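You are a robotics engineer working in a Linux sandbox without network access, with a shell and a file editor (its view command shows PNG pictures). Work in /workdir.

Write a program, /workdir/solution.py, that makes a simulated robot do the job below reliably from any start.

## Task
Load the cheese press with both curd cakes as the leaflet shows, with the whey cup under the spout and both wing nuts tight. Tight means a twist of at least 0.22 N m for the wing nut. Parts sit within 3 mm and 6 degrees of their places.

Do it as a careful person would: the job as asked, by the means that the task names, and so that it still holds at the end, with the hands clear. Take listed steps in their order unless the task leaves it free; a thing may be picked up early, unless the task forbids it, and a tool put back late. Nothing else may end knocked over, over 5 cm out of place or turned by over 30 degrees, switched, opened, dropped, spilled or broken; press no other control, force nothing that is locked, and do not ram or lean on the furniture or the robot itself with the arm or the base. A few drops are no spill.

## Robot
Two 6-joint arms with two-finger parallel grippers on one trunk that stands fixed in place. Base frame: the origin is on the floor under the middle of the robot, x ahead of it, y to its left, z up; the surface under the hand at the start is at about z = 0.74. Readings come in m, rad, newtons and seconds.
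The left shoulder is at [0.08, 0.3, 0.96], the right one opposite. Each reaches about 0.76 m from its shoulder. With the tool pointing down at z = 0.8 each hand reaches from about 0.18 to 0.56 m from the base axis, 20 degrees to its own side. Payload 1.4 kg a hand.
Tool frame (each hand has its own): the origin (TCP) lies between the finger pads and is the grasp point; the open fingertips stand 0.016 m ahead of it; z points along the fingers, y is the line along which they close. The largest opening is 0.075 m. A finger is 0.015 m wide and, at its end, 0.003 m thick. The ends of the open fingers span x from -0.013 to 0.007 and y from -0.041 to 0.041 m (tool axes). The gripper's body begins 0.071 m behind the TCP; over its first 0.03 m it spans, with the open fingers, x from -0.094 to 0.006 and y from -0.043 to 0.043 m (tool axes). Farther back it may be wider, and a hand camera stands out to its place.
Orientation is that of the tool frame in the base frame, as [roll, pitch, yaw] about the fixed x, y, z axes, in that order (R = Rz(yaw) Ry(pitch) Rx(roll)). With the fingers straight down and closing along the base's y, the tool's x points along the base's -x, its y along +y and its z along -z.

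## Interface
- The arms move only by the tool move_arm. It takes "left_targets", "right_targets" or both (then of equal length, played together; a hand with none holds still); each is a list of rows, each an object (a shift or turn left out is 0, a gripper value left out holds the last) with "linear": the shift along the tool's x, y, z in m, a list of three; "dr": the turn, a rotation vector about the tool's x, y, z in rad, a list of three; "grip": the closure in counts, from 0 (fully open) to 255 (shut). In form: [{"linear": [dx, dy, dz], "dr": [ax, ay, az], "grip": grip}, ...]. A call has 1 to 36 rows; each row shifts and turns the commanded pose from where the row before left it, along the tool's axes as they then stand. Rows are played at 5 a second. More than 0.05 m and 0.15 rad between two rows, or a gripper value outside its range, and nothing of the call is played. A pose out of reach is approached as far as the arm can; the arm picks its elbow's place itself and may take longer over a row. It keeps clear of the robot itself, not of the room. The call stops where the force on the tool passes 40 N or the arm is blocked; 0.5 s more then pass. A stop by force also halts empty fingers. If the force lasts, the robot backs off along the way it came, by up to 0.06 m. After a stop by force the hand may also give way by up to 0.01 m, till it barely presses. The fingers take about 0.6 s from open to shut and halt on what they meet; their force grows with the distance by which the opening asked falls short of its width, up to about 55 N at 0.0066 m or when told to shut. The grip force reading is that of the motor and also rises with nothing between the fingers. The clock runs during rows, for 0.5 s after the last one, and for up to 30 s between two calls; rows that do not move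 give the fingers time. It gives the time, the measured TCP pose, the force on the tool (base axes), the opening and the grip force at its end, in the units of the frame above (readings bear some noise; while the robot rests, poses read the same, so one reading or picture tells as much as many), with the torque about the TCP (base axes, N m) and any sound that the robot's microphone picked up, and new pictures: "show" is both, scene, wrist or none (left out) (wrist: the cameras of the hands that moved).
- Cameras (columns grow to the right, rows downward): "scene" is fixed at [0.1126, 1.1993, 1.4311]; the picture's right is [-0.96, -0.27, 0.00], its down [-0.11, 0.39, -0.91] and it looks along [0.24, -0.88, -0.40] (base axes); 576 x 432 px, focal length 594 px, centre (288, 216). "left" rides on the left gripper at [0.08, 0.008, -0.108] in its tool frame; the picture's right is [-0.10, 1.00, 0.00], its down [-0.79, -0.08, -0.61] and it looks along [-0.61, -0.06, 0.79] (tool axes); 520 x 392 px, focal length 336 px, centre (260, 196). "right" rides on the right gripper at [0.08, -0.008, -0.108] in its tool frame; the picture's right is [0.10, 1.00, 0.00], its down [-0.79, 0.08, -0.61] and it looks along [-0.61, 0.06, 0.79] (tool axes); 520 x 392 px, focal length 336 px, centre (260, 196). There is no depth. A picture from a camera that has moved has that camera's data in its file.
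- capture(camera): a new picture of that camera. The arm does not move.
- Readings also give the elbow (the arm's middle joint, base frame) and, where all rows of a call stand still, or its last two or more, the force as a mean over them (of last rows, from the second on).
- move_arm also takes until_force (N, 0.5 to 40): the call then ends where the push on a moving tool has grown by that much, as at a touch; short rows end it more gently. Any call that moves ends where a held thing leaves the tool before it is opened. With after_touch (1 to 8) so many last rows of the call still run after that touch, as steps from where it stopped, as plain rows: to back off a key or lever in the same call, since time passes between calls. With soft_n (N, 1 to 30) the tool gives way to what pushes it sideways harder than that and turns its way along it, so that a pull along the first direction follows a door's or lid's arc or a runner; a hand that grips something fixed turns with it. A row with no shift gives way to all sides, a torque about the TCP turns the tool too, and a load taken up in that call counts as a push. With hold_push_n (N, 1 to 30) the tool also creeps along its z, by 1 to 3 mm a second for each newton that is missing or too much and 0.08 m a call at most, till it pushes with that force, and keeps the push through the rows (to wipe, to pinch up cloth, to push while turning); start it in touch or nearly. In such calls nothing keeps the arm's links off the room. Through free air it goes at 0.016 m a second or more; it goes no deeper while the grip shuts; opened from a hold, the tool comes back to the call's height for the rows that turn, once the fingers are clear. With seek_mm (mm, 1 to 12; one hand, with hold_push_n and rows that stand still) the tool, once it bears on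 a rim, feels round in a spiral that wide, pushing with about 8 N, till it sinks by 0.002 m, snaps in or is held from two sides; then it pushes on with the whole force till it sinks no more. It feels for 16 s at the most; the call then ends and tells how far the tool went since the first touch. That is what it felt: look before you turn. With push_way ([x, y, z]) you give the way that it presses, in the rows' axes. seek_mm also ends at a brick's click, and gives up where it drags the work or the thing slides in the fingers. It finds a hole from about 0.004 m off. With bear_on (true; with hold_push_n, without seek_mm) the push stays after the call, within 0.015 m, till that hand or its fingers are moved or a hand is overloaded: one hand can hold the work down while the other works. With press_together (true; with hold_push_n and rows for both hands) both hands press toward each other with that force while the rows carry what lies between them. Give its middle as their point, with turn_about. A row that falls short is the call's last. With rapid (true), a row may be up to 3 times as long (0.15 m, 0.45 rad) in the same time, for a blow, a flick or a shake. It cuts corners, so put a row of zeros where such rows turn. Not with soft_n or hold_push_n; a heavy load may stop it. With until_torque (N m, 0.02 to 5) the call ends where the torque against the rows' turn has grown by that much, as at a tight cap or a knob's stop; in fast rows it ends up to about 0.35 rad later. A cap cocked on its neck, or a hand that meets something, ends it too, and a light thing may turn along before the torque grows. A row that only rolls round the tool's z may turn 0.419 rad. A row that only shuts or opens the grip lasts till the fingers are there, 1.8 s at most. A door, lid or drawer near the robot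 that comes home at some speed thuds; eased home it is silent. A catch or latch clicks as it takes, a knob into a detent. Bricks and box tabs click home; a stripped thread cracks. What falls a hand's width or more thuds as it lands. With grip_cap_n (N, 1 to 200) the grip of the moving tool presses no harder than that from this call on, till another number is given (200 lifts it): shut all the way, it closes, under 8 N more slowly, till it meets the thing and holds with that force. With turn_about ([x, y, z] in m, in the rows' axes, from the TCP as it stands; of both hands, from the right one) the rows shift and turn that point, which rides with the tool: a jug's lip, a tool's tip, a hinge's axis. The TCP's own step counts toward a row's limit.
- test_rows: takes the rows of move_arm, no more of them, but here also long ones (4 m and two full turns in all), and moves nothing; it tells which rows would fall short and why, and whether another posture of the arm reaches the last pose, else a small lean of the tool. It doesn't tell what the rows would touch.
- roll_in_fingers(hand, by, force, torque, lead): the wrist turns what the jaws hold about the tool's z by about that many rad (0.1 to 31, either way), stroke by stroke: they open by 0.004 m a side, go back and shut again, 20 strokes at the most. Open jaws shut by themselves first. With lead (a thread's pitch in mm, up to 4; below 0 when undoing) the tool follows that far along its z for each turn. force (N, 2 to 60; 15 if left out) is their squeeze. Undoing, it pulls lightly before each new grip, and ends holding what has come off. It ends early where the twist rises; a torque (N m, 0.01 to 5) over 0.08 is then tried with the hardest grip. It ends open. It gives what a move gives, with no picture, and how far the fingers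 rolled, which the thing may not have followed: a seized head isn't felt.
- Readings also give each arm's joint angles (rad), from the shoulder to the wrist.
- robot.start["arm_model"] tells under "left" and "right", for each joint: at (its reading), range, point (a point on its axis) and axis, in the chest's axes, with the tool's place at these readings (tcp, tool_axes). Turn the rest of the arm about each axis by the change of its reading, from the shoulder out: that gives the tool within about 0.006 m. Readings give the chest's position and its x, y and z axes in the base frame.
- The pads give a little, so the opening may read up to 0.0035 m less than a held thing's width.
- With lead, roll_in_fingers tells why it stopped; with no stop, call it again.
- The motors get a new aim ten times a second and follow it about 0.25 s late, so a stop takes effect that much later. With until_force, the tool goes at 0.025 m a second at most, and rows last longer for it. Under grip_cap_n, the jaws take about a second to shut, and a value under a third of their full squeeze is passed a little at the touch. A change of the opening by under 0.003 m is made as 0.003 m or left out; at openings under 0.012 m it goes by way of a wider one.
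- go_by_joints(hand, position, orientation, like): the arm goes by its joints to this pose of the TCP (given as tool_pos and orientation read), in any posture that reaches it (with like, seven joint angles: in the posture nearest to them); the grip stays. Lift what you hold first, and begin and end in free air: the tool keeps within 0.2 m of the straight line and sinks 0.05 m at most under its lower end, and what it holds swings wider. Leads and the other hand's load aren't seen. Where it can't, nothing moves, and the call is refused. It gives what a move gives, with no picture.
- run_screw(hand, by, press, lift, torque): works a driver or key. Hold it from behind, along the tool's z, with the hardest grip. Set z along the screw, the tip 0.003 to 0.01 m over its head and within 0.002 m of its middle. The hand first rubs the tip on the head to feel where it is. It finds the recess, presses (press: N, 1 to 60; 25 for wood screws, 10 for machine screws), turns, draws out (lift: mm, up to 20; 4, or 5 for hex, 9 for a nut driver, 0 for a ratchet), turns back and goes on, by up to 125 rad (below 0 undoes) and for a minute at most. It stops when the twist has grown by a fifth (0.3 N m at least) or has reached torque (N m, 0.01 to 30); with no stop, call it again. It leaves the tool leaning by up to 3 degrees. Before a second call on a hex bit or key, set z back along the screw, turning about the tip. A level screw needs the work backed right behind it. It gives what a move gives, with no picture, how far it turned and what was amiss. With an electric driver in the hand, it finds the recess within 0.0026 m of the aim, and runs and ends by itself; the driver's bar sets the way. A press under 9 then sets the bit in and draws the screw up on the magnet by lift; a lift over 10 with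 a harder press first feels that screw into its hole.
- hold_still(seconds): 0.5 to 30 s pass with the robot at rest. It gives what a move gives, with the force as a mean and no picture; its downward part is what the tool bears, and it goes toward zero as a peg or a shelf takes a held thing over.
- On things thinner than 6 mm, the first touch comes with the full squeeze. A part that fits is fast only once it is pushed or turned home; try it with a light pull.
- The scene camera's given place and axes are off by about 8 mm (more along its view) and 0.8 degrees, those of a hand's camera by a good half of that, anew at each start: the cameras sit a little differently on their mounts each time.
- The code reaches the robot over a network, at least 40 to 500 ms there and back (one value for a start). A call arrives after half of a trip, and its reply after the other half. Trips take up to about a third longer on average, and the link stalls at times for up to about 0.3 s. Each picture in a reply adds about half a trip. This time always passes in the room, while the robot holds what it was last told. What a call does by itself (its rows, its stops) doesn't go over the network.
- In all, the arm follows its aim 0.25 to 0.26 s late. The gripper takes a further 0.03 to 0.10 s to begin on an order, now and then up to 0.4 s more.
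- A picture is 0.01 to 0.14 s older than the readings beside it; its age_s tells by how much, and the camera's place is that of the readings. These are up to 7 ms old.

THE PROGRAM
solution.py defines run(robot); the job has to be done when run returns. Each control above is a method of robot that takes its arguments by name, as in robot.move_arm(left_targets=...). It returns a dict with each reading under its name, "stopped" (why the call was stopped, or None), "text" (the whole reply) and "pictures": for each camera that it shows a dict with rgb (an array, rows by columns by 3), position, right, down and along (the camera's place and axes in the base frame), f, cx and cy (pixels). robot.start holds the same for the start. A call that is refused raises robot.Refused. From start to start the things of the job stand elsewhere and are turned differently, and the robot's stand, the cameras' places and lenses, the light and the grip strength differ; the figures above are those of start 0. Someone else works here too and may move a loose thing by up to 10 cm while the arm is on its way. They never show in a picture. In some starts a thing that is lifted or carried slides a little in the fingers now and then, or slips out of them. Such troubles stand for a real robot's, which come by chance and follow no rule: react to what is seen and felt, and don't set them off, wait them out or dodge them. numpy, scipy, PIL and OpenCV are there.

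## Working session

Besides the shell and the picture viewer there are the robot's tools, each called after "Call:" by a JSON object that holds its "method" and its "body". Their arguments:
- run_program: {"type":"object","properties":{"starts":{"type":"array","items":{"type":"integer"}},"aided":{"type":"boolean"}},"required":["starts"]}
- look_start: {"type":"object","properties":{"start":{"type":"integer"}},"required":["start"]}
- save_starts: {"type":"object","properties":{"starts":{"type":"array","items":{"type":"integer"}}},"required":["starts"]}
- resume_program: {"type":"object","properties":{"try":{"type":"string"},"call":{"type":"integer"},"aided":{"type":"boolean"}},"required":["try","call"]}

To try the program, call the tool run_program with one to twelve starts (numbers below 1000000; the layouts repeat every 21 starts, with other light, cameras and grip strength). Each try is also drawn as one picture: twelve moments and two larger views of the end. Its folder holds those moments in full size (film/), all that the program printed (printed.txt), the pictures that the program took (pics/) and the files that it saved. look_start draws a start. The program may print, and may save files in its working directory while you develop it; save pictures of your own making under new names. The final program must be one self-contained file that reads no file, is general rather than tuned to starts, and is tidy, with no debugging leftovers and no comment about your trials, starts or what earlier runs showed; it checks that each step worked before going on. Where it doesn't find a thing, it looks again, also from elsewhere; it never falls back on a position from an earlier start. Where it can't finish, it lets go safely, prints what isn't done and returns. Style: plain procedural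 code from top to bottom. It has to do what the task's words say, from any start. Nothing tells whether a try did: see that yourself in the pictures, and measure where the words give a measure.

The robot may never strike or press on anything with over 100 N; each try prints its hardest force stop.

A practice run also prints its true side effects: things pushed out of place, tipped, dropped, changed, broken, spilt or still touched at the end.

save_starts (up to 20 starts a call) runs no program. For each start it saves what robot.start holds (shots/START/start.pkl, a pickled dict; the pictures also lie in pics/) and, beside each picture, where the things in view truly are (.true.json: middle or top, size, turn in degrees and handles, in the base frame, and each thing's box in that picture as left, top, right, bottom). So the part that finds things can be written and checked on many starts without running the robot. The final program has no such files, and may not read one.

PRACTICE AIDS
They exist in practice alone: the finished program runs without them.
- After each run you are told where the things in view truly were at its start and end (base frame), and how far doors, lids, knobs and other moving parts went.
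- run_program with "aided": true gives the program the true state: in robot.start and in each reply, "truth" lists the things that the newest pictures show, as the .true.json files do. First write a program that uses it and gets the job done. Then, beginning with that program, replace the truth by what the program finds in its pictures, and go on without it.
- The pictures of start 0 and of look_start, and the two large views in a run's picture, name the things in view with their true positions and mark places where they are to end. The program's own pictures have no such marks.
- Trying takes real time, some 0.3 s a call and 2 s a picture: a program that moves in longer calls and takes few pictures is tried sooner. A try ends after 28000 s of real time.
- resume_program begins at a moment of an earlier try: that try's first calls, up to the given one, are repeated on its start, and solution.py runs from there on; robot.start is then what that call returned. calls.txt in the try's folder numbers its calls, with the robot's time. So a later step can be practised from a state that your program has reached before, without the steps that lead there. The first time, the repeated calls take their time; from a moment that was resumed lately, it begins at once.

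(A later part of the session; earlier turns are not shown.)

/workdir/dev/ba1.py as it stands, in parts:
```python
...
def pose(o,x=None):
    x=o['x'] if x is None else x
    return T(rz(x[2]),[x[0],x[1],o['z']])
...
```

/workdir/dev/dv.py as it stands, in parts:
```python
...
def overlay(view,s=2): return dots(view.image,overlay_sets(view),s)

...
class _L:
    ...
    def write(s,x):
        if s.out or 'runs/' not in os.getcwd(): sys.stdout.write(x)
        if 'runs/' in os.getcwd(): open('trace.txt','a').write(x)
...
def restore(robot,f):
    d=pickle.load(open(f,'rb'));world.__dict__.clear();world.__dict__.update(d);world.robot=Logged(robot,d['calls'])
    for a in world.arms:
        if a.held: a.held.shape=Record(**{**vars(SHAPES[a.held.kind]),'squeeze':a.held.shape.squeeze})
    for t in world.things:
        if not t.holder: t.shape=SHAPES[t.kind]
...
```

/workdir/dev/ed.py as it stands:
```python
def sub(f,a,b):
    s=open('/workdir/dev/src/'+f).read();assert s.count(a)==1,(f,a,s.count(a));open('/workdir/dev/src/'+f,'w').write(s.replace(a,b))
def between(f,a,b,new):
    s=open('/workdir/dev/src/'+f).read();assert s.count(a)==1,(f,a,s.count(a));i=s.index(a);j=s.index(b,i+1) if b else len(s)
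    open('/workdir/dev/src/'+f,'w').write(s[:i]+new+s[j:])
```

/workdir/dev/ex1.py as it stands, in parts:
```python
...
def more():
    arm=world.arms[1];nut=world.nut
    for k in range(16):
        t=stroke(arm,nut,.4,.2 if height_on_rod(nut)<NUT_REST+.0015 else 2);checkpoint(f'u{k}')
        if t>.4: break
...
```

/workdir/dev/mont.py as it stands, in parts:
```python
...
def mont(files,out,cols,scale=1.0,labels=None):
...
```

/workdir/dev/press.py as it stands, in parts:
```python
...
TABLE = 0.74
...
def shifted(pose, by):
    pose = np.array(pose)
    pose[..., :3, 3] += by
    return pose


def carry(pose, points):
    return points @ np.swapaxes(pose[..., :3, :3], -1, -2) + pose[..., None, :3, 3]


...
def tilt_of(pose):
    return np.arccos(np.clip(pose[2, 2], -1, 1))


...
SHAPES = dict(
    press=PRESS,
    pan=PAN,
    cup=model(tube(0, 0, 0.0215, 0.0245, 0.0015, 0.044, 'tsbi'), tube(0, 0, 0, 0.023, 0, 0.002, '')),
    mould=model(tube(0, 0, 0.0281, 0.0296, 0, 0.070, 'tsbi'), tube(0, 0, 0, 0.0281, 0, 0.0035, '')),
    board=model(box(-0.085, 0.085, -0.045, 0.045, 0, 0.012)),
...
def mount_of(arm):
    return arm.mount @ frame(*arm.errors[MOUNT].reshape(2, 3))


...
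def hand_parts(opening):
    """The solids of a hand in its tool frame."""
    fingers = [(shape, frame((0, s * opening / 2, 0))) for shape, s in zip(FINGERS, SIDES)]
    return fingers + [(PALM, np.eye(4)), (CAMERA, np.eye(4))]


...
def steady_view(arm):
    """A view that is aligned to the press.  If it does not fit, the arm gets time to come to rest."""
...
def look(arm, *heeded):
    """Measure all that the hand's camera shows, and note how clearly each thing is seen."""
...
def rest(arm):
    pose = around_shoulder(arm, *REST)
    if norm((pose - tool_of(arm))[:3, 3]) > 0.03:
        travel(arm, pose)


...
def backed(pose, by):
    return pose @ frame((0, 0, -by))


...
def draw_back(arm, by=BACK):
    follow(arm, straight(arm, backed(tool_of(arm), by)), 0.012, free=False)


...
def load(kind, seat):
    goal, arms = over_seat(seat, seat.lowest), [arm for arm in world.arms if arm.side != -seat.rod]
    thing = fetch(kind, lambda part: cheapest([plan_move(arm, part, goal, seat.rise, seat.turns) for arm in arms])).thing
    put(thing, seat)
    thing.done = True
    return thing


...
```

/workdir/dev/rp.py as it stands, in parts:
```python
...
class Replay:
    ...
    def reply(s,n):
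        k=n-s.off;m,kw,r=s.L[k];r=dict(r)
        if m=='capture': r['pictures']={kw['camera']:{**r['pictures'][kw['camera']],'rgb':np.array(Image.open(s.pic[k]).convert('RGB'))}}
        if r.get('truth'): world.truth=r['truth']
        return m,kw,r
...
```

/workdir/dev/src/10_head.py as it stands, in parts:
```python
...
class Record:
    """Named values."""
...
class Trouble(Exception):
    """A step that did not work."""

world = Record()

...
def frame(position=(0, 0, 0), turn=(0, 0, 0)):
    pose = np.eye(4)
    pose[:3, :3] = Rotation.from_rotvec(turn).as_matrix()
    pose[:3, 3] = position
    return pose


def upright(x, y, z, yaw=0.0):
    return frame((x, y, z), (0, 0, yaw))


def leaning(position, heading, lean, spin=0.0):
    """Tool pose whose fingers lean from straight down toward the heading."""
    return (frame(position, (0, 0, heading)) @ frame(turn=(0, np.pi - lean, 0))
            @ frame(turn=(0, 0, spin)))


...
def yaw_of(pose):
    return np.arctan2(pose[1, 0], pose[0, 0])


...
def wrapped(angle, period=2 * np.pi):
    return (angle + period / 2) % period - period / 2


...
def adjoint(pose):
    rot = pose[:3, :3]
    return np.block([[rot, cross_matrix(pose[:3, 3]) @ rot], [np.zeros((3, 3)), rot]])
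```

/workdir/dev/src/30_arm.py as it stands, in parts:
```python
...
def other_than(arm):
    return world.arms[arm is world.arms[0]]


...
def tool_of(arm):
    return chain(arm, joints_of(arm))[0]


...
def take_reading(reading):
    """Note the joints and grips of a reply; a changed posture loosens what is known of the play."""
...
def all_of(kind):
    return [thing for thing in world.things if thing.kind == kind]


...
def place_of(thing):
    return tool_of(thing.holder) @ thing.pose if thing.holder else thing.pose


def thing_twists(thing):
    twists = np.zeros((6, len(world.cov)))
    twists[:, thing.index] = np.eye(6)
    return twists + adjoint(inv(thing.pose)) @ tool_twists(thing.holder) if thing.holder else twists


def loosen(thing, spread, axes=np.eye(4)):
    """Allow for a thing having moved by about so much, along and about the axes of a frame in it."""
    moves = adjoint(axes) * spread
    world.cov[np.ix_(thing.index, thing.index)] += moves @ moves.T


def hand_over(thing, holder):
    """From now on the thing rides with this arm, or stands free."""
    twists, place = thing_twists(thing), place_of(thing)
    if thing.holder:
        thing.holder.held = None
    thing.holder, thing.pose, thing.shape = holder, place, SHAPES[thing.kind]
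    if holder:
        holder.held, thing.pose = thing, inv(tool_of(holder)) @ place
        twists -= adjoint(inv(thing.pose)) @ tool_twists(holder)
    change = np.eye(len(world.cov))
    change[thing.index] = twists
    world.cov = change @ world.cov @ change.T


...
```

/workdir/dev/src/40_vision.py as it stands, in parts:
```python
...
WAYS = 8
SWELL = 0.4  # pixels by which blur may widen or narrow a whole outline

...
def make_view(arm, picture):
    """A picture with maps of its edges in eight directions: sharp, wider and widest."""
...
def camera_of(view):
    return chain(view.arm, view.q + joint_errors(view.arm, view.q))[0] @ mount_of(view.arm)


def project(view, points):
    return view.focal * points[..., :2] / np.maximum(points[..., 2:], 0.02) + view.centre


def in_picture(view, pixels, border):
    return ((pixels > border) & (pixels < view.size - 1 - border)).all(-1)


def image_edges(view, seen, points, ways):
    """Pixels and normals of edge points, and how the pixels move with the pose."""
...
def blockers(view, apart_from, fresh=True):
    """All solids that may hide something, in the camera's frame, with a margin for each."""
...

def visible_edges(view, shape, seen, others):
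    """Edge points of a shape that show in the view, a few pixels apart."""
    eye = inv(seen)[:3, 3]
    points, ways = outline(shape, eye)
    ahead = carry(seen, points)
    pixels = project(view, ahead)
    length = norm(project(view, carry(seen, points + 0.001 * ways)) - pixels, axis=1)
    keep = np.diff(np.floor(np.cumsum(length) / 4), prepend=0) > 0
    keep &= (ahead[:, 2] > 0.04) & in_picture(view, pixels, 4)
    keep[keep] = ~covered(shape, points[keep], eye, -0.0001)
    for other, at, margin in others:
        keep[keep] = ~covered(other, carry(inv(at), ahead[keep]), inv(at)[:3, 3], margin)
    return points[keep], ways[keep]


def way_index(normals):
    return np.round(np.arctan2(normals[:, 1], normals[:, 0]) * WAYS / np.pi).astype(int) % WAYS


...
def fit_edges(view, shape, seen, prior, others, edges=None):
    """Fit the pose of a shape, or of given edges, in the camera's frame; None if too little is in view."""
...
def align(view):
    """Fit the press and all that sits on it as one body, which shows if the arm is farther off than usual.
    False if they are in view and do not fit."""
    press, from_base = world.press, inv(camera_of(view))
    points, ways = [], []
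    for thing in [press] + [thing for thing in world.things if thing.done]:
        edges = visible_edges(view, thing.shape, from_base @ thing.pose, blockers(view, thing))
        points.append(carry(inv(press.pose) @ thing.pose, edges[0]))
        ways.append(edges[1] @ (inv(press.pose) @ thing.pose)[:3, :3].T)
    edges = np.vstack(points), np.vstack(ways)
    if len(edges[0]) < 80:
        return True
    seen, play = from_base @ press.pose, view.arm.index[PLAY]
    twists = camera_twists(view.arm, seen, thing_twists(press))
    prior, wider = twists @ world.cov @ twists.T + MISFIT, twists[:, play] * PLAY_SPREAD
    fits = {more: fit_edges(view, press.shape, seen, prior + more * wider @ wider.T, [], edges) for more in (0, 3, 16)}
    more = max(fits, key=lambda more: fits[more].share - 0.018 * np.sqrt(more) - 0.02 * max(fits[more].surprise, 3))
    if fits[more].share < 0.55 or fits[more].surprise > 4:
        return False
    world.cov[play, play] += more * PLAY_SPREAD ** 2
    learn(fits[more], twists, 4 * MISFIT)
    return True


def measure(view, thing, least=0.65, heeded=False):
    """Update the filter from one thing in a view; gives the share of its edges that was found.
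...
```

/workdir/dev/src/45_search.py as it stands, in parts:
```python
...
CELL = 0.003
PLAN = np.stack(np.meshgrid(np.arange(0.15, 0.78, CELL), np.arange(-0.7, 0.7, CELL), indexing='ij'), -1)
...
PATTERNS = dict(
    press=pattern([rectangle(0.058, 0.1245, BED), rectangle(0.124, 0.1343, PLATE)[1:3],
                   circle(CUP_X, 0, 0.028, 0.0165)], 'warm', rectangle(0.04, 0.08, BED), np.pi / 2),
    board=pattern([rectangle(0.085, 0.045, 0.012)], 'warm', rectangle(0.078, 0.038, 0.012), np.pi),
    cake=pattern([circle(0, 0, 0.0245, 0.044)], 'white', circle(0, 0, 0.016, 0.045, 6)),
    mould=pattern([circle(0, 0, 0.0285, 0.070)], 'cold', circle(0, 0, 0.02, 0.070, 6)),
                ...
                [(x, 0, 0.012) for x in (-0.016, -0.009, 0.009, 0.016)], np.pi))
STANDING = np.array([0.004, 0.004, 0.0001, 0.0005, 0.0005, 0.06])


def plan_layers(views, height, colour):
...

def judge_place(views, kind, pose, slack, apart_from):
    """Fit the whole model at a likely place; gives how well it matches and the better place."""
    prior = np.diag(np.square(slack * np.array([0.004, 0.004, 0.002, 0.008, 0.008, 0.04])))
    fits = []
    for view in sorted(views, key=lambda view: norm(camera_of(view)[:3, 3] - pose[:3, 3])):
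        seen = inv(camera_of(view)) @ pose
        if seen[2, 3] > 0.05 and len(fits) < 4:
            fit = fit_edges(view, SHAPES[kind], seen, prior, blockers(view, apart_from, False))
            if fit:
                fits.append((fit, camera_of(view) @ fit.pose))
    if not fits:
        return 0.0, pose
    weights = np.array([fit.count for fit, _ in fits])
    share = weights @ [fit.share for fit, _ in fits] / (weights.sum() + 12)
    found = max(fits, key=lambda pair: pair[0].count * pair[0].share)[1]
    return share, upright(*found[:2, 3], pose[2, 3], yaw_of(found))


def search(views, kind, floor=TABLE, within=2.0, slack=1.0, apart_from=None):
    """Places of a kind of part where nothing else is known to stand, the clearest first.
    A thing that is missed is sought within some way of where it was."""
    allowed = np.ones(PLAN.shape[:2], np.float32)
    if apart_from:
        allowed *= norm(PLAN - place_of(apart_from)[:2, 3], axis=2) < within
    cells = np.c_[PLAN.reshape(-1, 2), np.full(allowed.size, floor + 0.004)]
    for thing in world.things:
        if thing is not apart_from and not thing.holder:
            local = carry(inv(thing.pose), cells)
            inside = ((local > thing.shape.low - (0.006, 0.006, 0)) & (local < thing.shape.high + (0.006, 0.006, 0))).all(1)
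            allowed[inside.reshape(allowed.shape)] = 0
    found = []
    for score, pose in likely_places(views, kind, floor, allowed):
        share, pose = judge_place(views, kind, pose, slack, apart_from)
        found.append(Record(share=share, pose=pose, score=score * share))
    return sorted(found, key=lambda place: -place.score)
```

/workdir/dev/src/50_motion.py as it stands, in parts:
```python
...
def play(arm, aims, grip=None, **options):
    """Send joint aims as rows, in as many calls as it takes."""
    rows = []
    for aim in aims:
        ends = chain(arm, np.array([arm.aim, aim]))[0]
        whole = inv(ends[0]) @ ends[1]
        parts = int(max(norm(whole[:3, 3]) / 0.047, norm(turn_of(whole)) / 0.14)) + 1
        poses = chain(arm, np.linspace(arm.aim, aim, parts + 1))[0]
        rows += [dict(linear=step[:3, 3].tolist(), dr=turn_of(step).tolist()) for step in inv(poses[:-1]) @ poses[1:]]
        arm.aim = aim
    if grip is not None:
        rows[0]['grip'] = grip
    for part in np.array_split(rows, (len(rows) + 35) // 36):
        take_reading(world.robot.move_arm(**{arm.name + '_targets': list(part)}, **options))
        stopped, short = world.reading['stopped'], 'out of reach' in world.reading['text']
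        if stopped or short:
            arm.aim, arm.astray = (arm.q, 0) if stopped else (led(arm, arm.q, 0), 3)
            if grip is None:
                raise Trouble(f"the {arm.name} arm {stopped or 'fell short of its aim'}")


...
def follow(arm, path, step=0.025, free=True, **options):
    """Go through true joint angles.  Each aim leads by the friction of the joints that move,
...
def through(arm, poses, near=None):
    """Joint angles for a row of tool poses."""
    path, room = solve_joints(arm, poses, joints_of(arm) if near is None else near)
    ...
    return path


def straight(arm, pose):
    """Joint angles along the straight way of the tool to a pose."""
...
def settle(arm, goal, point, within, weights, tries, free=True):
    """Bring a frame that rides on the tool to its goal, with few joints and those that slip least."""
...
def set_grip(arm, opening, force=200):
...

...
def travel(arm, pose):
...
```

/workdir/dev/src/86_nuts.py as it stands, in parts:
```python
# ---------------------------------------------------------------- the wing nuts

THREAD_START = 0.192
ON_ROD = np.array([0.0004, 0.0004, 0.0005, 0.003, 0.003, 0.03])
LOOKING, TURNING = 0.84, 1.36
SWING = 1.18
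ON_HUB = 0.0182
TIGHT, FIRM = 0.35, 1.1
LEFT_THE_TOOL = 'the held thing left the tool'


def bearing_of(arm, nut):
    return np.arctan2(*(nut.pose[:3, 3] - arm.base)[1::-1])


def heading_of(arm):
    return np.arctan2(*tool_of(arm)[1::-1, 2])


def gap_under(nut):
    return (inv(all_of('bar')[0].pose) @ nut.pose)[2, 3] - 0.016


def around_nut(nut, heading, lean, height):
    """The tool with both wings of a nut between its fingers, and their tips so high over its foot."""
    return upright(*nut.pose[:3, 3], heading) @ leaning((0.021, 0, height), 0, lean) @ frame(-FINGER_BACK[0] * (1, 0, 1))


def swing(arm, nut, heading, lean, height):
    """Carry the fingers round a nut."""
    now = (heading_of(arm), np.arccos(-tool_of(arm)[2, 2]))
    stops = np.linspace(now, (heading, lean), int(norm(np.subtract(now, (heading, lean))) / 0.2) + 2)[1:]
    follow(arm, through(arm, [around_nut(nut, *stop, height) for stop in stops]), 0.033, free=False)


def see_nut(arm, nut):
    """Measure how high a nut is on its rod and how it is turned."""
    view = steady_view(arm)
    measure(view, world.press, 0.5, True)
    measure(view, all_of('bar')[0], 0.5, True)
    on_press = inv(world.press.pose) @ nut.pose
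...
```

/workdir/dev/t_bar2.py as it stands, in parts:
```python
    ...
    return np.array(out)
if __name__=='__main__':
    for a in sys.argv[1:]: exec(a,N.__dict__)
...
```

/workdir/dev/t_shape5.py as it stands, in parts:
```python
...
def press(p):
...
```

```bash
cd /workdir/dev; cp -r src src_v4; cat > /tmp/e1.py <<'E'
import sys; sys.path.insert(0,'/workdir/dev')
from ed import *
sub('40_vision.py','SWELL = 0.4','SWELL = 0.8')
sub('40_vision.py',"[thing for thing in world.things if thing.done]","[thing for thing in world.things if thing.done and thing.kind != 'nut']")
sub('30_arm.py','''def hand_over(thing, holder):''','''def tie_to_press(thing, pose, spread):
    """Forget what was known of a thing but that it has this pose on the press, within so much."""
    change = np.eye(len(world.cov))
    change[thing.index] = adjoint(inv(pose)) @ thing_twists(world.press)
    thing.pose, world.cov = world.press.pose @ pose, change @ world.cov @ change.T
    loosen(thing, spread)


def hand_over(thing, holder):''')
open('/workdir/dev/src/86_nuts.py','w').write('''# ---------------------------------------------------------------- the wing nuts

THREAD_START, PITCH = 0.192, 0.00125
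ON_ROD = np.array([0.0004, 0.0004, 0.0005, 0.003, 0.003, 0.03])
LOOKING, TURNING = 0.84, 1.36  # leans of the hand
SWING = 1.18
ON_HUB, WEDGED = 0.0182, 0.034  # openings of the hand
FULL = 55
TIGHT, FIRM = 0.7, 1.1  # twists as read, well above the 0.22 asked for, because joint friction blurs them
TIP = frame(FINGER_BACK[0] * (1, 0, 1))


def bearing_of(arm, nut):
    return np.arctan2(*(nut.pose[:3, 3] - arm.base)[1::-1])


def heading_of(arm):
    return np.arctan2(*tool_of(arm)[1::-1, 2])


def on_press(thing):
    return inv(world.press.pose) @ place_of(thing)


def gap_under(nut):
    return (inv(all_of('bar')[0].pose) @ nut.pose)[2, 3] - SHAPES['bar'].high[2]


def around_nut(nut, heading, lean, height):
    """The tool with both wings of a nut between its fingers, and their tips so high over its foot."""
    return upright(*nut.pose[:3, 3], heading) @ leaning((0.021, 0, height), 0, lean) @ inv(TIP)


def swing(arm, nut, heading, lean, height):
    """Carry the fingers round a nut.  It does no harm if they slide off its hub."""
    now = (heading_of(arm), np.arccos(-tool_of(arm)[2, 2]))
    stops = np.linspace(now, (heading, lean), int(norm(np.subtract(now, (heading, lean))) / 0.2) + 2)[1:]
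    path = through(arm, [around_nut(nut, *stop, height) for stop in stops])
    try:
        follow(arm, path, 0.033, free=False)
    except Slipped:
        pass


def see_nut(arm, nut):
    """Measure how high a nut is on its rod and how it is turned."""
    view = steady_view(arm)
    measure(view, world.press, 0.5, True)
    measure(view, all_of('bar')[0], 0.5, True)
    believed = upright(0, arm.side * ROD_Y, min(on_press(nut)[2, 3], THREAD_START), yaw_of(on_press(nut)))
    seen, others = inv(camera_of(view)) @ world.press.pose @ believed, blockers(view, nut)
    prior, turns = np.diag(np.square(ON_ROD * (1.5, 1.5, 1.5, 1, 1, 1))), np.radians(np.arange(-90, 90, 7.5))
    fits = [fit_edges(view, nut.shape, seen @ upright(0, 0, 0, turn), prior, others) for turn in turns]
    scores = [fit.share - 0.05 * abs(turn) if fit else 0 for fit, turn in zip(fits, turns)]
    best = np.argmax(scores)
    if scores[best] < 0.5:
        raise Trouble(f'the {arm.name} nut is not seen on its rod')
    tie_to_press(nut, believed @ upright(0, 0, 0, turns[best] + fits[best].x[5]), ON_ROD)
    measure(view, nut, 0.5)


def twist_on(arm, nut):
    """The torque with which the nut resists being tightened."""
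    twists = []
    for _ in range(3):
        take_reading(world.robot.hold_still(seconds=1.3))
        torque, force = world.reading[arm.name + '_wrist_torque'], world.reading[arm.name + '_contact_force']
        twists.append(torque + np.cross(tool_of(arm)[:3, 3] - nut.pose[:3, 3], force))
    return np.mean(twists, axis=0)[2]


def drive_nut(arm, nut, heading, end, height):
    """Shut the fingers on the wings at a slant and swing round; tells whether the nut is tight.
    A nut that resists pries the fingers apart, so their squeeze limits the twist.
    It is tight when it no longer creeps under a firm twist."""
    step, force = (0.45, 28) if gap_under(nut) < 0.002 else (np.pi, 15)
    set_grip(arm, 0, force)
    if arm.opening > WEDGED:
        force = FULL
        heading = end = max(heading - 0.3, end)
        set_grip(arm, 0, force)
        swing(arm, nut, heading, TURNING, height)
    for _ in range(30):
        if arm.opening < ON_HUB:
            if heading <= end:
                break
            heading = max(heading - step, end)
            swing(arm, nut, heading, TURNING, height)
            continue
        before = arm.opening
        twist = twist_on(arm, nut)
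        if arm.opening > ON_HUB and twist < FIRM and force < FULL:
            force *= 1.41
            set_grip(arm, 0, force)
        elif before - arm.opening < 0.00025:
            return twist > TIGHT
    return False


def stroke(arm, nut):
    """Turn a nut by up to half a turn and look at it again; tells whether it is tight."""
    middle = bearing_of(arm, nut)
    end = middle - SWING
    wings = end + 0.45 + (yaw_of(nut.pose) - 0.45 - end) % np.pi
    heading = np.clip(wings - 0.6, end, middle + SWING)
    height, tight = np.clip(0.004 - gap_under(nut), 0.001, 0.004), False
    swing(arm, nut, heading, TURNING, height + 0.005)
    if settle(arm, around_nut(nut, heading, TURNING, height) @ TIP, TIP, 0.0018, (0.4, 0.4, 1, 0.01, 0.01, 0.01), 3):
        tight = drive_nut(arm, nut, heading, end, height)
        turned = heading_of(arm) + np.arcsin(min(arm.opening / 0.046, 1)) - wings
        nut.pose = nut.pose @ upright(0, 0, PITCH * turned / (2 * np.pi), turned)
        set_grip(arm, 0.06)
    swing(arm, nut, middle, LOOKING, 0.007)
    see_nut(arm, nut)
    return tight


def screw(side, level):
    """Turn a nut till it is tight or down to a level; tells whether it is tight, and whether it turned."""
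    arm, nut = world.arms[side < 0], world.placed['nut', side]
    rest(other_than(arm))
    set_grip(arm, 0.06)
    travel(arm, backed(around_nut(nut, bearing_of(arm, nut), LOOKING, 0.007), 0.06))
    look(arm)
    follow(arm, straight(arm, backed(tool_of(arm), -0.06)), 0.012)
    see_nut(arm, nut)
    yaw = yaw_of(nut.pose)
    for count in range(30):
        tight = stroke(arm, nut)
        if tight or on_press(nut)[2, 3] < level:
            draw_back(arm, 0.06)
            return tight, count > 0 or not tight or abs(wrapped(yaw_of(nut.pose) - yaw, np.pi)) > 0.15
    raise Trouble(f'the {arm.name} nut does not go down')


def tighten_nuts():
    """Run the nuts down evenly, the higher one first, so that the bar stays level, till neither gives any more."""
    loose = set(SIDES)
    for _ in range(20):
        heights = {side: on_press(world.placed['nut', side])[2, 3] for side in SIDES}
        side = max(loose, key=heights.get)
        near = on_press(all_of('bar')[0])[2, 3] + SHAPES['bar'].high[2] + 0.002
        level = near if heights[side] > near + 0.001 else heights[-side] - 0.0002 if -side in loose else near - 0.004
        tight, turned = screw(side, level)
        if turned:
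            loose.add(-side)
        if tight:
            loose.remove(side)
        if not loose:
            return
    raise Trouble('the nuts keep giving')


''')
sub('10_head.py','''world = Record()''','''class Slipped(Trouble):
    """What the hand held has left it."""


world = Record()''')
sub('50_motion.py','''                raise Trouble(f"the {arm.name} arm {stopped or 'fell short of its aim'}")''',
'''                kind = Slipped if 'left the tool' in (stopped or '') else Trouble
                raise kind(f"the {arm.name} arm {stopped or 'fell short of its aim'}")''')
E
python3 /tmp/e1.py; grep -n "LEFT_THE\|world.nuts\|world.moulds" src/*.py
```

```text
src/90_job.py:62:    world.moulds[side] = load('mould', seat_in(all_of('pan')[0], (0, side * MOULD_Y, 0.004), 0.004, -0.004, 0.0006))
src/90_job.py:66:    load('cake', seat_in(world.moulds[side], (0, 0, 0.0035), 0.0665, 0.0405, 0.001, play=0.004))
src/90_job.py:70:    load('follower', seat_in(world.moulds[side], (0, 0, 0.049), 0.021, 0.001, 0.0008, play=0.002))
src/90_job.py:82:    world.nuts[side] = load('nut', seat_in(world.press, (0, side * ROD_Y, THREAD_START), ROD_TOP - THREAD_START,
src/90_job.py:138:    world.things, world.press, world.moulds, world.nuts = [], None, {}, {}
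```

```bash
cd /workdir/dev; cat rp.py; ls ../runs/033_start36/pics | head -5; ls ../runs/033_start36/ ../runs/032_start25 ../runs/032_start21 | tr '\n' ' '; grep -n "search\|look\|TROUB" ../runs/032_start21/trace.txt | sed -n '/\[543/,$p' | head -24 | cut -c1-150
```

```text
# offline replay of a logged run from a checkpoint (code must make the same kinds of calls)
from dv import *
import glob
from PIL import Image
class Stop(Exception): pass
class Replay:
    class Refused(Exception): pass
    def __init__(s,run,n,stop=None):
        s.d=f'/workdir/runs/{run}';s.L=pickle.load(open(s.d+'/log.pkl','rb'));s.start=s.L[0][2];s.stop=stop
        s.off=first_call(run);s.n=n;s.t0=time.time()
        s.files=sorted(f for f in glob.glob(s.d+'/pics/*.png') if not f.split('/')[-1].startswith('000_'))
        caps=[k for k,(m,_,_) in enumerate(s.L) if m=='capture'];s.pic=dict(zip(caps,s.files[len(s.files)-len(caps):]))
    def reply(s,n):
        k=n-s.off;m,kw,r=s.L[k];r=dict(r)
        if m=='capture': r['pictures']={kw['camera']:{**r['pictures'][kw['camera']],'rgb':np.array(Image.open(s.pic[k]).convert('RGB'))}}
        if r.get('truth'): world.truth=r['truth']
        return m,kw,r
    def __getattr__(s,name):
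        def call(**kw):
            if s.n==s.stop: raise Stop
            s.n+=1;m,kw0,r=s.reply(s.n)
            if m!=name or (m=='capture' and kw!=kw0): raise Stop(f'diverged at {s.n}: {name} vs {m}')
            return r
        return call
def first_call(run):
    l=open(f'/workdir/runs/{run}/trace.txt').readline()
    return int(l[1:].split()[0]) if 'resumed' in l else 0
def replay(run,ck,stop,src=None):
    class R: start=None;Refused=Exception
    R.start=pickle.load(open(f'/workdir/runs/{run}/log.pkl','rb'))[0][2]
    if ck is None: begin(Replay(run,0,stop));k0=0
    else: restore(R,f'/workdir/runs/{src or run}/ck_{ck:02d}.pkl');world.robot=Replay(run,world.robot.n,stop);k0=ck+1
    try:
        for name,f,*a in P.STEPS[k0:]: P.insist(f,*a)
    except Stop as e:
        if e.args: print(e)
def next_view(n=None):
    r=world.robot;r.stop=None
    m,kw,d=r.reply(r.n+1);r.n+=1;assert m=='capture',m
    return make_view(world.arms[kw['camera']=='right'],d['pictures'][kw['camera']])
def cam_sigma(view,thing):
    seen=inv(camera_of(view))@place_of(thing);tw=camera_twists(view.arm,seen,thing_twists(thing));return seen,tw,tw@world.cov@tw.T
000_left.json
000_left.png
000_right.json
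000_right.png
000_scene.json
../runs/032_start21: calls.txt ck_00.pkl ck_01.pkl ck_02.pkl ck_03.pkl ck_04.pkl ck_05.pkl ck_06.pkl ck_07.pkl ck_08.pkl ck_09.pkl ck_10.pkl film film.png log.pkl ov pics printed.txt solution.py trace.txt  ../runs/032_start25: calls.txt ck_00.pkl ck_01.pkl ck_02.pkl ck_03.pkl ck_04.pkl film film.png log.pkl ov pics printed.txt solution.py trace.txt  ../runs/033_start36/: calls.txt ck_00.pkl ck_01.pkl ck_02.pkl ck_03.pkl film film.png log.pkl ov pics printed.txt solution.py trace.txt 69:[130 t=246 w=388]  look l pre0.91 mou0.85 fol1.00 bar0.99 pan0.57 mould est [543.  -38.9 859.9] yaw -78.7 tilt 0.3 | true [541. -34. 859.] yaw -167
72:[135 t=253 w=401]  look l pre0.81 mou0.83 fol1.00 bar1.00 pan0.84 mould est [537.8 -43.9 846.4] yaw -83.9 tilt 0.7 | true [536. -39. 846.] yaw -172
74:[139 t=258 w=411]  look l pre0.89 mou0.88 fol1.00 bar1.00 pan0.79 mould est [540.3 -45.5 848.8] yaw -84.0 tilt 0.6 | true [539. -41. 848.] yaw -172
76:[141 t=262 w=417]  look l pre0.85 mou0.84 fol1.00 bar1.00 pan0.84 mould est [544.7 -47.3 845.5] yaw -80.5 tilt 1.3 | true [543. -43. 845.] yaw -168
77:[143 t=264 w=422]  look l pre0.89 mou0.84 fol1.00 bar1.00 pan0.76 mould est [545.7 -47.9 856.4] yaw -80.4 tilt 1.6 | true [544. -43. 856.] yaw -168
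79:[148 t=270 w=435]  look l pre0.80 mou0.86 fol1.00 bar0.99 pan0.85 mould est [541.3 -44.7 849.2] yaw -80.7 tilt 0.6 | true [540. -40. 849.] yaw -169
81:[153 t=277 w=450]  look l pre0.79 mou0.87 fol1.00 bar0.99 pan0.80 mould est [540.  -45.  848.8] yaw -81.3 tilt 0.5 | true [538. -41. 848.] yaw -169
83:[155 t=280 w=455]  look l pre0.00 mou0.73 fol0.90 bar1.00 pan0.69 mould est [542.2 -45.9 841.6] yaw -80.8 tilt 0.9 | true [540. -42. 841.] yaw -169
85:[158 t=285 w=461]  look l pre0.83 mou0.96 fol0.94 fol0.99 bar0.99 pan0.73
90:[161 t=294 w=475]  look l pre0.92 cak0.98 cak0.97 mou0.68 mou0.95 fol0.96 fol1.00 bar0.94 pan0.81 cup0.96 nut0.93
91:[163 t=297 w=480]  look l pre0.86 boa0.81 mou0.80 mou1.00 fol0.96 bar0.87 pan0.79 cup0.90 nut1.00
93:[165 t=300 w=484]  look l pre0.78 boa0.68 mou0.85 mou0.67 pan0.90
96:[170 t=309 w=495]  look l pre0.78 boa0.80 cak0.90 cak1.00 mou0.82 pan0.82 mould est [331.5 283.1 800.6] yaw -0.1 tilt 0.5 | true [327. 286. 800.] y
98:[172 t=316 w=508]  look l pre0.93 mou0.84 mou0.95 pan0.79 mould est [538.5  34.3 859.4] yaw 59.4 tilt 0.1 | true [536.  37. 858.] yaw -63.0 tilt 0
100:[176 t=321 w=516]  look l pre0.97 mou0.78 mou0.97 pan0.83 mould est [540.8  35.5 847.9] yaw 60.7 tilt 0.2 | true [538.  38. 847.] yaw -62.0 tilt 0
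102:[178 t=324 w=523]  look l pre0.97 mou0.78 mou0.98 pan0.81 mould est [542.8  35.2 841.8] yaw 59.7 tilt 0.5 | true [540.  38. 841.] yaw -63.0 tilt 0
104:[181 t=328 w=529]  look l pre0.90 mou0.91 mou0.99 pan0.89
109:[185 t=342 w=546]  look r pre0.85 cak0.97 mou0.00 fol0.00 cup0.72
110:[185 t=342 w=547]  search follower [(0.72, 0.21, [451, -179]), (0.32, 0.08, [547, -144]), (0.28, 0.07, [534, -144]), (0.23, 0.06, [518, -143])]
112:[187 t=346 w=551]  look r pre0.65 boa0.79 cak0.69 cak0.65 mou0.81 fol0.00 cup0.79
113:[189 t=349 w=556]  look r pre0.67 boa1.00 cak0.81 cak0.83 fol0.00 cup0.80
118:[196 t=360 w=571]  look r pre0.65 boa0.80 cak0.90 cak0.92 fol0.00 cup0.73 cake est [ 333.1 -180.9  796.4] yaw -0.9 tilt 0.3 | true [ 333. -179.  7
121:[198 t=365 w=581]  look r pre0.69 cak0.92 mou0.74 mou0.90 cake est [539.7  36.7 916. ] yaw -49.5 tilt 0.7 | true [539.  40. 915.] yaw -150.0 tilt 
123:[203 t=373 w=592]  look r pre0.84 cak0.93 mou0.66 mou0.79 cake est [539.9  33.7 899.3] yaw -50.2 tilt 0.2 | true [540.  37. 898.] yaw -151.0 tilt 
```

```bash
cd /workdir/dev; cat > /tmp/e2.py <<'E'
import sys; sys.path.insert(0,'/workdir/dev')
from ed import *
between('45_search.py','def judge_place(','def search(','''def judge_place(views, kind, pose, spread, apart_from):
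    """Fit the whole model at a likely place; gives how well it matches and the better pose."""
    prior, fits = np.diag(np.square(spread)), []
    for view in sorted(views, key=lambda view: norm(camera_of(view)[:3, 3] - pose[:3, 3])):
        seen = inv(camera_of(view)) @ pose
        if seen[2, 3] > 0.05 and len(fits) < 4:
            fit = fit_edges(view, SHAPES[kind], seen, prior, blockers(view, apart_from, False))
            if fit:
                fits.append((fit, camera_of(view) @ fit.pose))
    if not fits:
        return 0.0, pose
    weights = np.array([fit.count for fit, _ in fits])
    share = weights @ [fit.share for fit, _ in fits] / (weights.sum() + 12)
    return share, max(fits, key=lambda pair: pair[0].count * pair[0].share)[1]


''')
sub('45_search.py','''        share, pose = judge_place(views, kind, pose, slack, apart_from)
        found.append(Record(share=share, pose=pose, score=score * share))
''','''        share, pose = judge_place(views, kind, pose, slack * ROUGH, apart_from)
        found.append(Record(share=share, pose=upright(*pose[:2, 3], floor, yaw_of(pose)), score=score * share))
''')
sub('45_search.py','''STANDING = np.array([0.004, 0.004, 0.0001, 0.0005, 0.0005, 0.06])
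''','''STANDING = np.array([0.004, 0.004, 0.0001, 0.0005, 0.0005, 0.06])
ROUGH = np.array([0.004, 0.004, 0.002, 0.008, 0.008, 0.04])
''')
open('/workdir/dev/src/47_fallen.py','w').write('''# ---------------------------------------------------------------- searching for what has fallen

TUMBLED = np.array([0.003, 0.003, 0.003, 0.1, 0.1, 0.1])
ON_SIDE = dict(cup=90, mould=90, cake=90, follower=110, nut=125)  # tilts, in degrees
TILE = 44


def attitudes(kind):
    """The ways in which a dropped part may come to rest, with its middle at the origin."""
    shape = SHAPES[kind]
    if kind in ON_SIDE:
        tilts = [(angle, 0, 0) for angle in sorted({0, 22, 44, 66, 90, ON_SIDE[kind], 180 * (kind != 'cake')})]
    else:
        tilts = [(0, angle, 0) for angle in (0, 8, 16, 26)]
    middle = (shape.low + shape.high) / 2
    yaws = np.linspace(0, 2 * np.pi, int(650 * np.max(shape.high - middle)) + 4, endpoint=False)
    return [upright(0, 0, 0, yaw) @ frame(turn=np.radians(tilt)) @ frame(-middle) for tilt in tilts
            for yaw in (yaws if PATTERNS[kind].period or tilt[0] % 180 else [0])]


def cells_of(points):
    """Indices of the cells of the plan under some points."""
    cells = np.round((points[..., :2] - PLAN[0, 0]) / CELL).astype(int)
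    return tuple(np.moveaxis(np.clip(cells, 0, np.subtract(PLAN.shape[:2], 1)), -1, 0))


def relief(apart_from):
    """How high the table, or what stands on it, reaches in each cell of the plan."""
    heights = np.full(PLAN.shape[:2], TABLE, np.float32)
    for thing in world.things:
        if thing is not apart_from and not thing.holder:
            points = carry(thing.pose, np.vstack([thing.shape.skin, thing.shape.points]))
            np.maximum.at(heights, cells_of(points), points[:, 2])
    return cv2.morphologyEx(heights, cv2.MORPH_CLOSE, np.ones((5, 5)))


def strange_edges(view, apart_from):
    """The edge maps of a view, less clutter and less what the hand and the known things explain."""
    known = np.zeros(view.maps.shape[1:], np.uint8)
    for thing in world.things:
        if thing is not apart_from and not thing.holder:
            seen = inv(camera_of(view)) @ thing.pose
            points, ways = visible_edges(view, thing.shape, seen, blockers(view, thing, False))
            pixels, normals, _ = image_edges(view, seen, points, ways)
            known[(way_index(normals), *np.round(pixels).astype(int).T[::-1])] = 1
    known = np.array([cv2.dilate(layer, np.ones((7, 7))) for layer in known | np.roll(known, 1, 0) | np.roll(known, -1, 0)])
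    for shape, at in hand_parts(view.opening)[:3]:
        corners = project(view, carry(inv(mount_of(view.arm)) @ at, shape.skin))
        for layer in known:
            cv2.fillConvexPoly(layer, cv2.convexHull(corners.astype(np.int32)), 1)
    edges = view.maps[1] / np.float32(255)
    edges = (edges - 0.7 * np.roll(edges, WAYS // 2, 0)) * (1 - known)
    return np.array([cv2.GaussianBlur(cv2.dilate(layer, np.ones((3, 3))), (0, 0), 1.3) for layer in edges])


def match_tile(cells, heights, attitude, shape, views):
    """Drop a part in one attitude on some cells; gives the pose whose edges the views show best."""
    skin = carry(attitude, shape.skin)
    skin = skin[::len(skin) // 150 + 1]
    lowest = TABLE - skin[:, 2].min()
    level = (heights[cells_of(cells[:, None] + skin[:, :2])] - skin[:, 2]).max(1)
    places = np.vstack([np.c_[cells, level - sunk][level - sunk > lowest - 0.001] for sunk in (0, 0.006, 0.012)])
    middle, score = shifted(attitude, np.median(places, axis=0)), 0
    for view, from_base, edges in views:
        points, ways = visible_edges(view, shape, from_base @ middle, [], whole=True)
        points, ways = [a[np.linspace(0, len(a) - 1, 48).astype(int)] for a in (points, ways)]
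        way = way_index(image_edges(view, from_base @ middle, points, ways)[1])
        pixels = project(view, carry(from_base, places[:, None] + carry(attitude, points)))
        column, row = np.moveaxis(np.clip(np.round(pixels), 0, view.size - 1).astype(int), -1, 0)
        score = score + (edges[way, row, column] * in_picture(view, pixels, 2)).mean(1) / (len(views) + 0.5)
    return score.max(), shifted(attitude, places[score.argmax()])


def search_fallen(views, thing, likely):
    """Poses of a thing that may lie anyhow on the table or on other things, the clearest first."""
    heights, found = relief(thing), []
    prepared = [(view, inv(camera_of(view)), strange_edges(view, thing)) for view in views]
    for i, j in np.ndindex(PLAN.shape[0] // TILE + 1, PLAN.shape[1] // TILE + 1):
        cells = PLAN[i * TILE:(i + 1) * TILE:2, j * TILE:(j + 1) * TILE:2].reshape(-1, 2)
        ahead = [carry(from_base, np.c_[cells, heights[cells_of(cells)]]) for _, from_base, _ in prepared]
        worth = [np.mean(in_picture(view, project(view, points), 8) * np.clip(1.4 - 2 * norm(points, axis=1), 0, 1))
                 for view, points in zip(views, ahead)]
        best = [prepared[k] for k in np.argsort(worth)[::-1][:3] if worth[k] > 0.15]
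        if best:
            matches = [match_tile(cells, heights, attitude, thing.shape, best) for attitude in attitudes(thing.kind)]
            found += sorted(matches, key=lambda match: -match[0])[:6]
    places = []
    for pose in likely + [pose for _, pose in sorted(found, key=lambda match: -match[0])[:24]]:
        for spread in (TUMBLED, TUMBLED / 2):
            share, pose = judge_place(views, thing.kind, pose, spread, thing)
        places.append(Record(share=share, pose=pose))
    return sorted(places, key=lambda place: -place.share)


''')
sub('40_vision.py','''def visible_edges(view, shape, seen, others):
    """Edge points of a shape that show in the view, a few pixels apart."""''','''def visible_edges(view, shape, seen, others, whole=False):
    """Edge points of a shape that show in the view, or would in a boundless one, a few pixels apart."""''')
sub('40_vision.py','''    keep &= (ahead[:, 2] > 0.04) & in_picture(view, pixels, 4)''','''    keep &= whole | (ahead[:, 2] > 0.04) & in_picture(view, pixels, 4)''')
E
python3 /tmp/e2.py; sh build.sh; cat > t_fall.py <<'E'
from rp import *
def case(run,ck,first,count,kind):
    class R: start=None;Refused=Exception
    R.start=pickle.load(open(f'/workdir/runs/{run}/log.pkl','rb'))[0][2]
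    restore(R,f'/workdir/runs/{run}/ck_{ck:02d}.pkl');r=world.robot=Replay(run,first)
    views=[];n=first;thing=None
    while len(views)<count:
        n+=1;m,kw,d=r.reply(n)
        if m!='capture': take_reading(d);continue
        if thing is None:
            T=[t for t in d['truth'] if t['tilt']>10]
            cands=[t for t in world.things if t.kind==kind and not t.done]
            thing=cands[0] if len(cands)==1 else min(cands,key=lambda t:norm(t.pose[:2,3]-(0.388,-0.131)))
            thing.pose=upright(0,0,0)
        v=make_view(world.arms[kw['camera']=='right'],d['pictures'][kw['camera']]);P.align(v)
        for t in world.things:
            if t is not thing: measure(v,t)
        views.append(v);T=[t for t in d['truth'] if t['tilt']>10] or T
    return views,thing,T
if __name__=='__main__':
  out=[]
  for run,ck,first,kind in (('033_start36',3,139,'mould'),('032_start25',4,200,'cake'),('032_start21',10,553,'nut')):
    for count in (1,2,3):
        views,thing,T=case(run,ck,first,count,kind);t0=time.time()
        pl=search_fallen(views,thing,[]);c=(thing.shape.low+thing.shape.high)/2
        print(run,count,'%.0fs'%(time.time()-t0),'true',[(t['centre'],t['tilt']) for t in T],'press',world.press.pose[:2,3]*1e3)
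        print('   ',[(round(float(p.share),2),(carry(p.pose,c[None])[0]*1e3).round().astype(int).tolist(),round(np.degrees(tilt_of(p.pose)))) for p in pl[:6]],flush=True)
    thing.pose=pl[0].pose;out+=[overlay(v,1) for v in views]
  mont(out,'m.png',3,1.0)
E
python3 t_fall.py
```

```text
033_start36 1 11s true [([0.334, 0.318, 0.77], 90)] press [525.74  -3.16]
    [(0.4, [433, 37, 810], 100), (0.38, [427, 26, 822], 16), (0.34, [427, 64, 800], 41), (0.33, [422, -1, 836], 80), (0.31, [419, 87, 786], 75), (0.31, [424, 108, 788], 49)]
033_start36 2 17s true [([0.334, 0.318, 0.77], 90)] press [525.72  -3.13]
    [(0.56, [753, -56, 784], 28), (0.55, [744, 11, 786], 34), (0.55, [753, -56, 783], 28), (0.55, [744, 11, 787], 34), (0.54, [756, -65, 772], 93), (0.53, [753, -56, 784], 28)]
033_start36 3 25s true [([0.334, 0.318, 0.77], 90)] press [525.77  -3.23]
    [(0.7, [754, -55, 783], 24), (0.69, [758, -56, 781], 24), (0.6, [761, -64, 771], 93), (0.59, [755, -55, 784], 31), (0.54, [759, -63, 773], 87), (0.54, [745, 12, 788], 34)]
032_start25 1 8s true [([0.542, 0.092, 0.883], 28)] press [538.35  59.51]
    [(0.49, [593, 86, 862], 68), (0.46, [425, 97, 796], 47), (0.46, [435, 97, 819], 91), (0.45, [435, 97, 817], 67), (0.44, [557, 100, 885], 93), (0.43, [595, 85, 875], 87)]
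032_start25 2 13s true [([0.542, 0.092, 0.883], 28)] press [538.31  59.52]
    [(0.46, [581, 61, 874], 91), (0.45, [553, 102, 888], 23), (0.45, [534, 92, 896], 90), (0.43, [535, 91, 892], 91), (0.38, [539, 102, 892], 88), (0.37, [529, 101, 899], 79)]
032_start25 3 21s true [([0.542, 0.092, 0.883], 28)] press [538.31  59.54]
    [(0.48, [483, 41, 841], 72), (0.45, [474, 96, 827], 41), (0.44, [480, 39, 835], 47), (0.44, [660, -132, 774], 62), (0.41, [483, 35, 837], 26), (0.39, [481, 42, 848], 59)]
032_start21 1 10s true [([0.335, 0.003, 0.748], 125)] press [538.42  -2.86]
    [(0.76, [336, 1, 748], 125), (0.51, [333, 5, 750], 66), (0.43, [337, 7, 748], 91), (0.43, [335, 3, 748], 89), (0.41, [336, 6, 753], 67), (0.39, [324, 1, 752], 67)]
032_start21 2 19s true [([0.335, 0.003, 0.748], 125)] press [538.42  -2.86]
    [(0.84, [336, 1, 748], 125), (0.57, [335, 2, 748], 91), (0.52, [725, 212, 746], 125), (0.45, [334, 2, 752], 65), (0.44, [334, 4, 751], 3), (0.44, [714, 207, 752], 66)]
032_start21 3 25s true [([0.335, 0.003, 0.748], 125)] press [538.44  -2.87]
    [(0.85, [336, 1, 748], 125), (0.55, [335, 3, 748], 91), (0.51, [336, 1, 748], 125), (0.51, [714, 211, 751], 67), (0.48, [158, -22, 753], 22), (0.47, [335, 4, 751], 5)]
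```

View /workdir/dev/m.png

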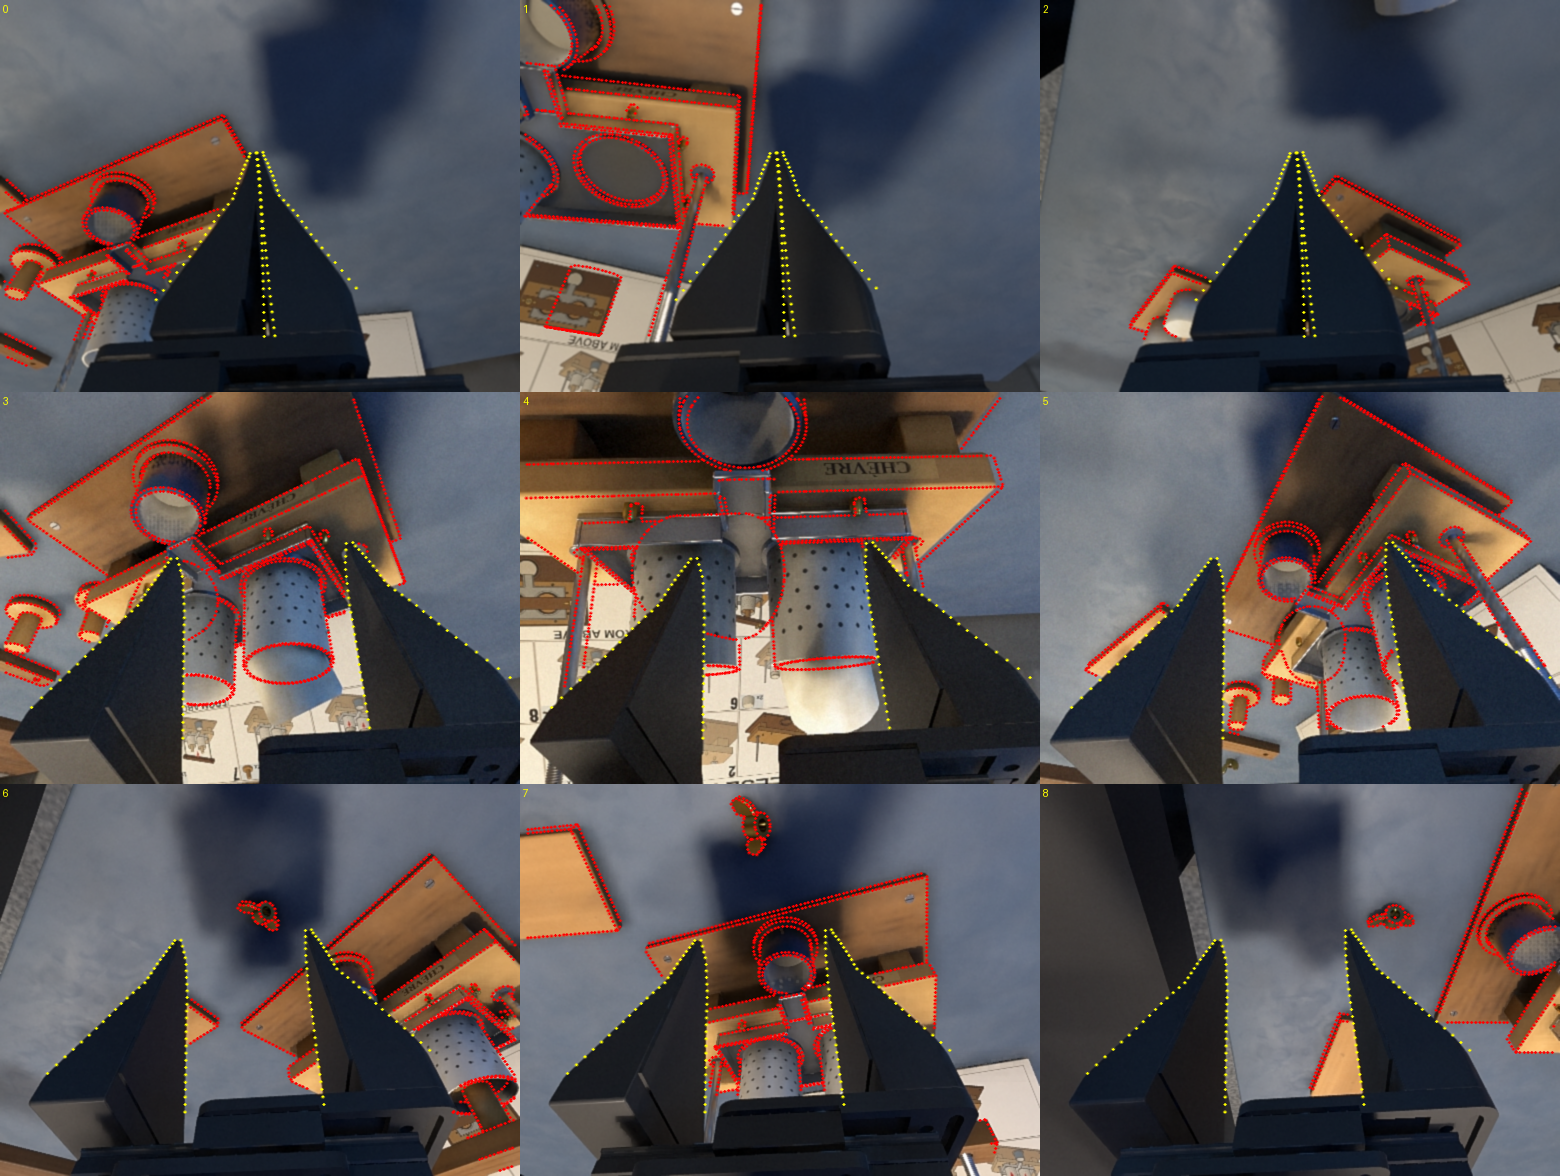

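```bash
cd /workdir/dev; cat > t_fall2.py <<'E'
from t_fall import *
views,thing,T=case('032_start25',4,200,5,'cake');c=(thing.shape.low+thing.shape.high)/2
centre=np.array([0.5425,0.1015,0.884]);res=[]
for a in attitudes('cake'):
    p=shifted(a,centre)
    if tilt_of(p)>0.9: continue
    for s in (TUMBLED,TUMBLED/2): sh,p=judge_place(views[:3],'cake',p,s,thing)
    res.append((sh,p))
res.sort(key=lambda r:-r[0])
for sh,p in res[:5]: print(round(sh,2),carry(p,c[None])[0]*1e3,np.degrees(tilt_of(p)),p[:3,2])
best=res[0][1];H=relief(thing)
prep=[(v,inv(camera_of(v)),strange_edges(v,thing)) for v in views[:3]]
A=sorted(attitudes('cake'),key=lambda a:-a[:3,2]@best[:3,2])[:3]
cells=PLAN[norm(PLAN-centre[:2],axis=2)<0.012]
for a in A:
    for k in (1,2,3):
        s,p=match_tile(cells,H,a,thing.shape,prep[:k]);print(k,round(s,3),carry(p,c[None])[0]*1e3)
thing.pose=best
mont([overlay(v,1) for v in views]+[np.dstack([np.clip(p[2].max(0)*300,0,255).astype(np.uint8)]*3) for p in prep]+[np.dstack([np.clip((H-TABLE)*1200,0,255).astype(np.uint8)]*3)],'m.png',3,1.0)
E
python3 t_fall2.py
```

```text
0.72 [543.01 100.85 882.62] 26.310908150985735 [0.38 0.23 0.9 ]
0.7 [542.05 101.32 883.13] 26.354955896776058 [0.38 0.23 0.9 ]
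0.66 [542.63  99.65 882.67] 21.983870949882952 [0.3  0.22 0.93]
0.62 [541.9  101.58 882.58] 27.81417747748414 [0.43 0.18 0.88]
0.49 [538.18 101.2  881.93] 37.1603843544022 [0.57 0.19 0.8 ]
1 0.217 [543.   101.   880.35]
2 0.243 [543.   101.   880.35]
3 0.182 [543.   101.   880.35]
1 0.187 [546.  101.  884.4]
2 0.239 [543.  101.  884.4]
3 0.184 [543.  101.  884.4]
1 0.193 [540.   101.   880.35]
2 0.222 [540.    98.   881.47]
3 0.173 [540.    98.   881.47]
```

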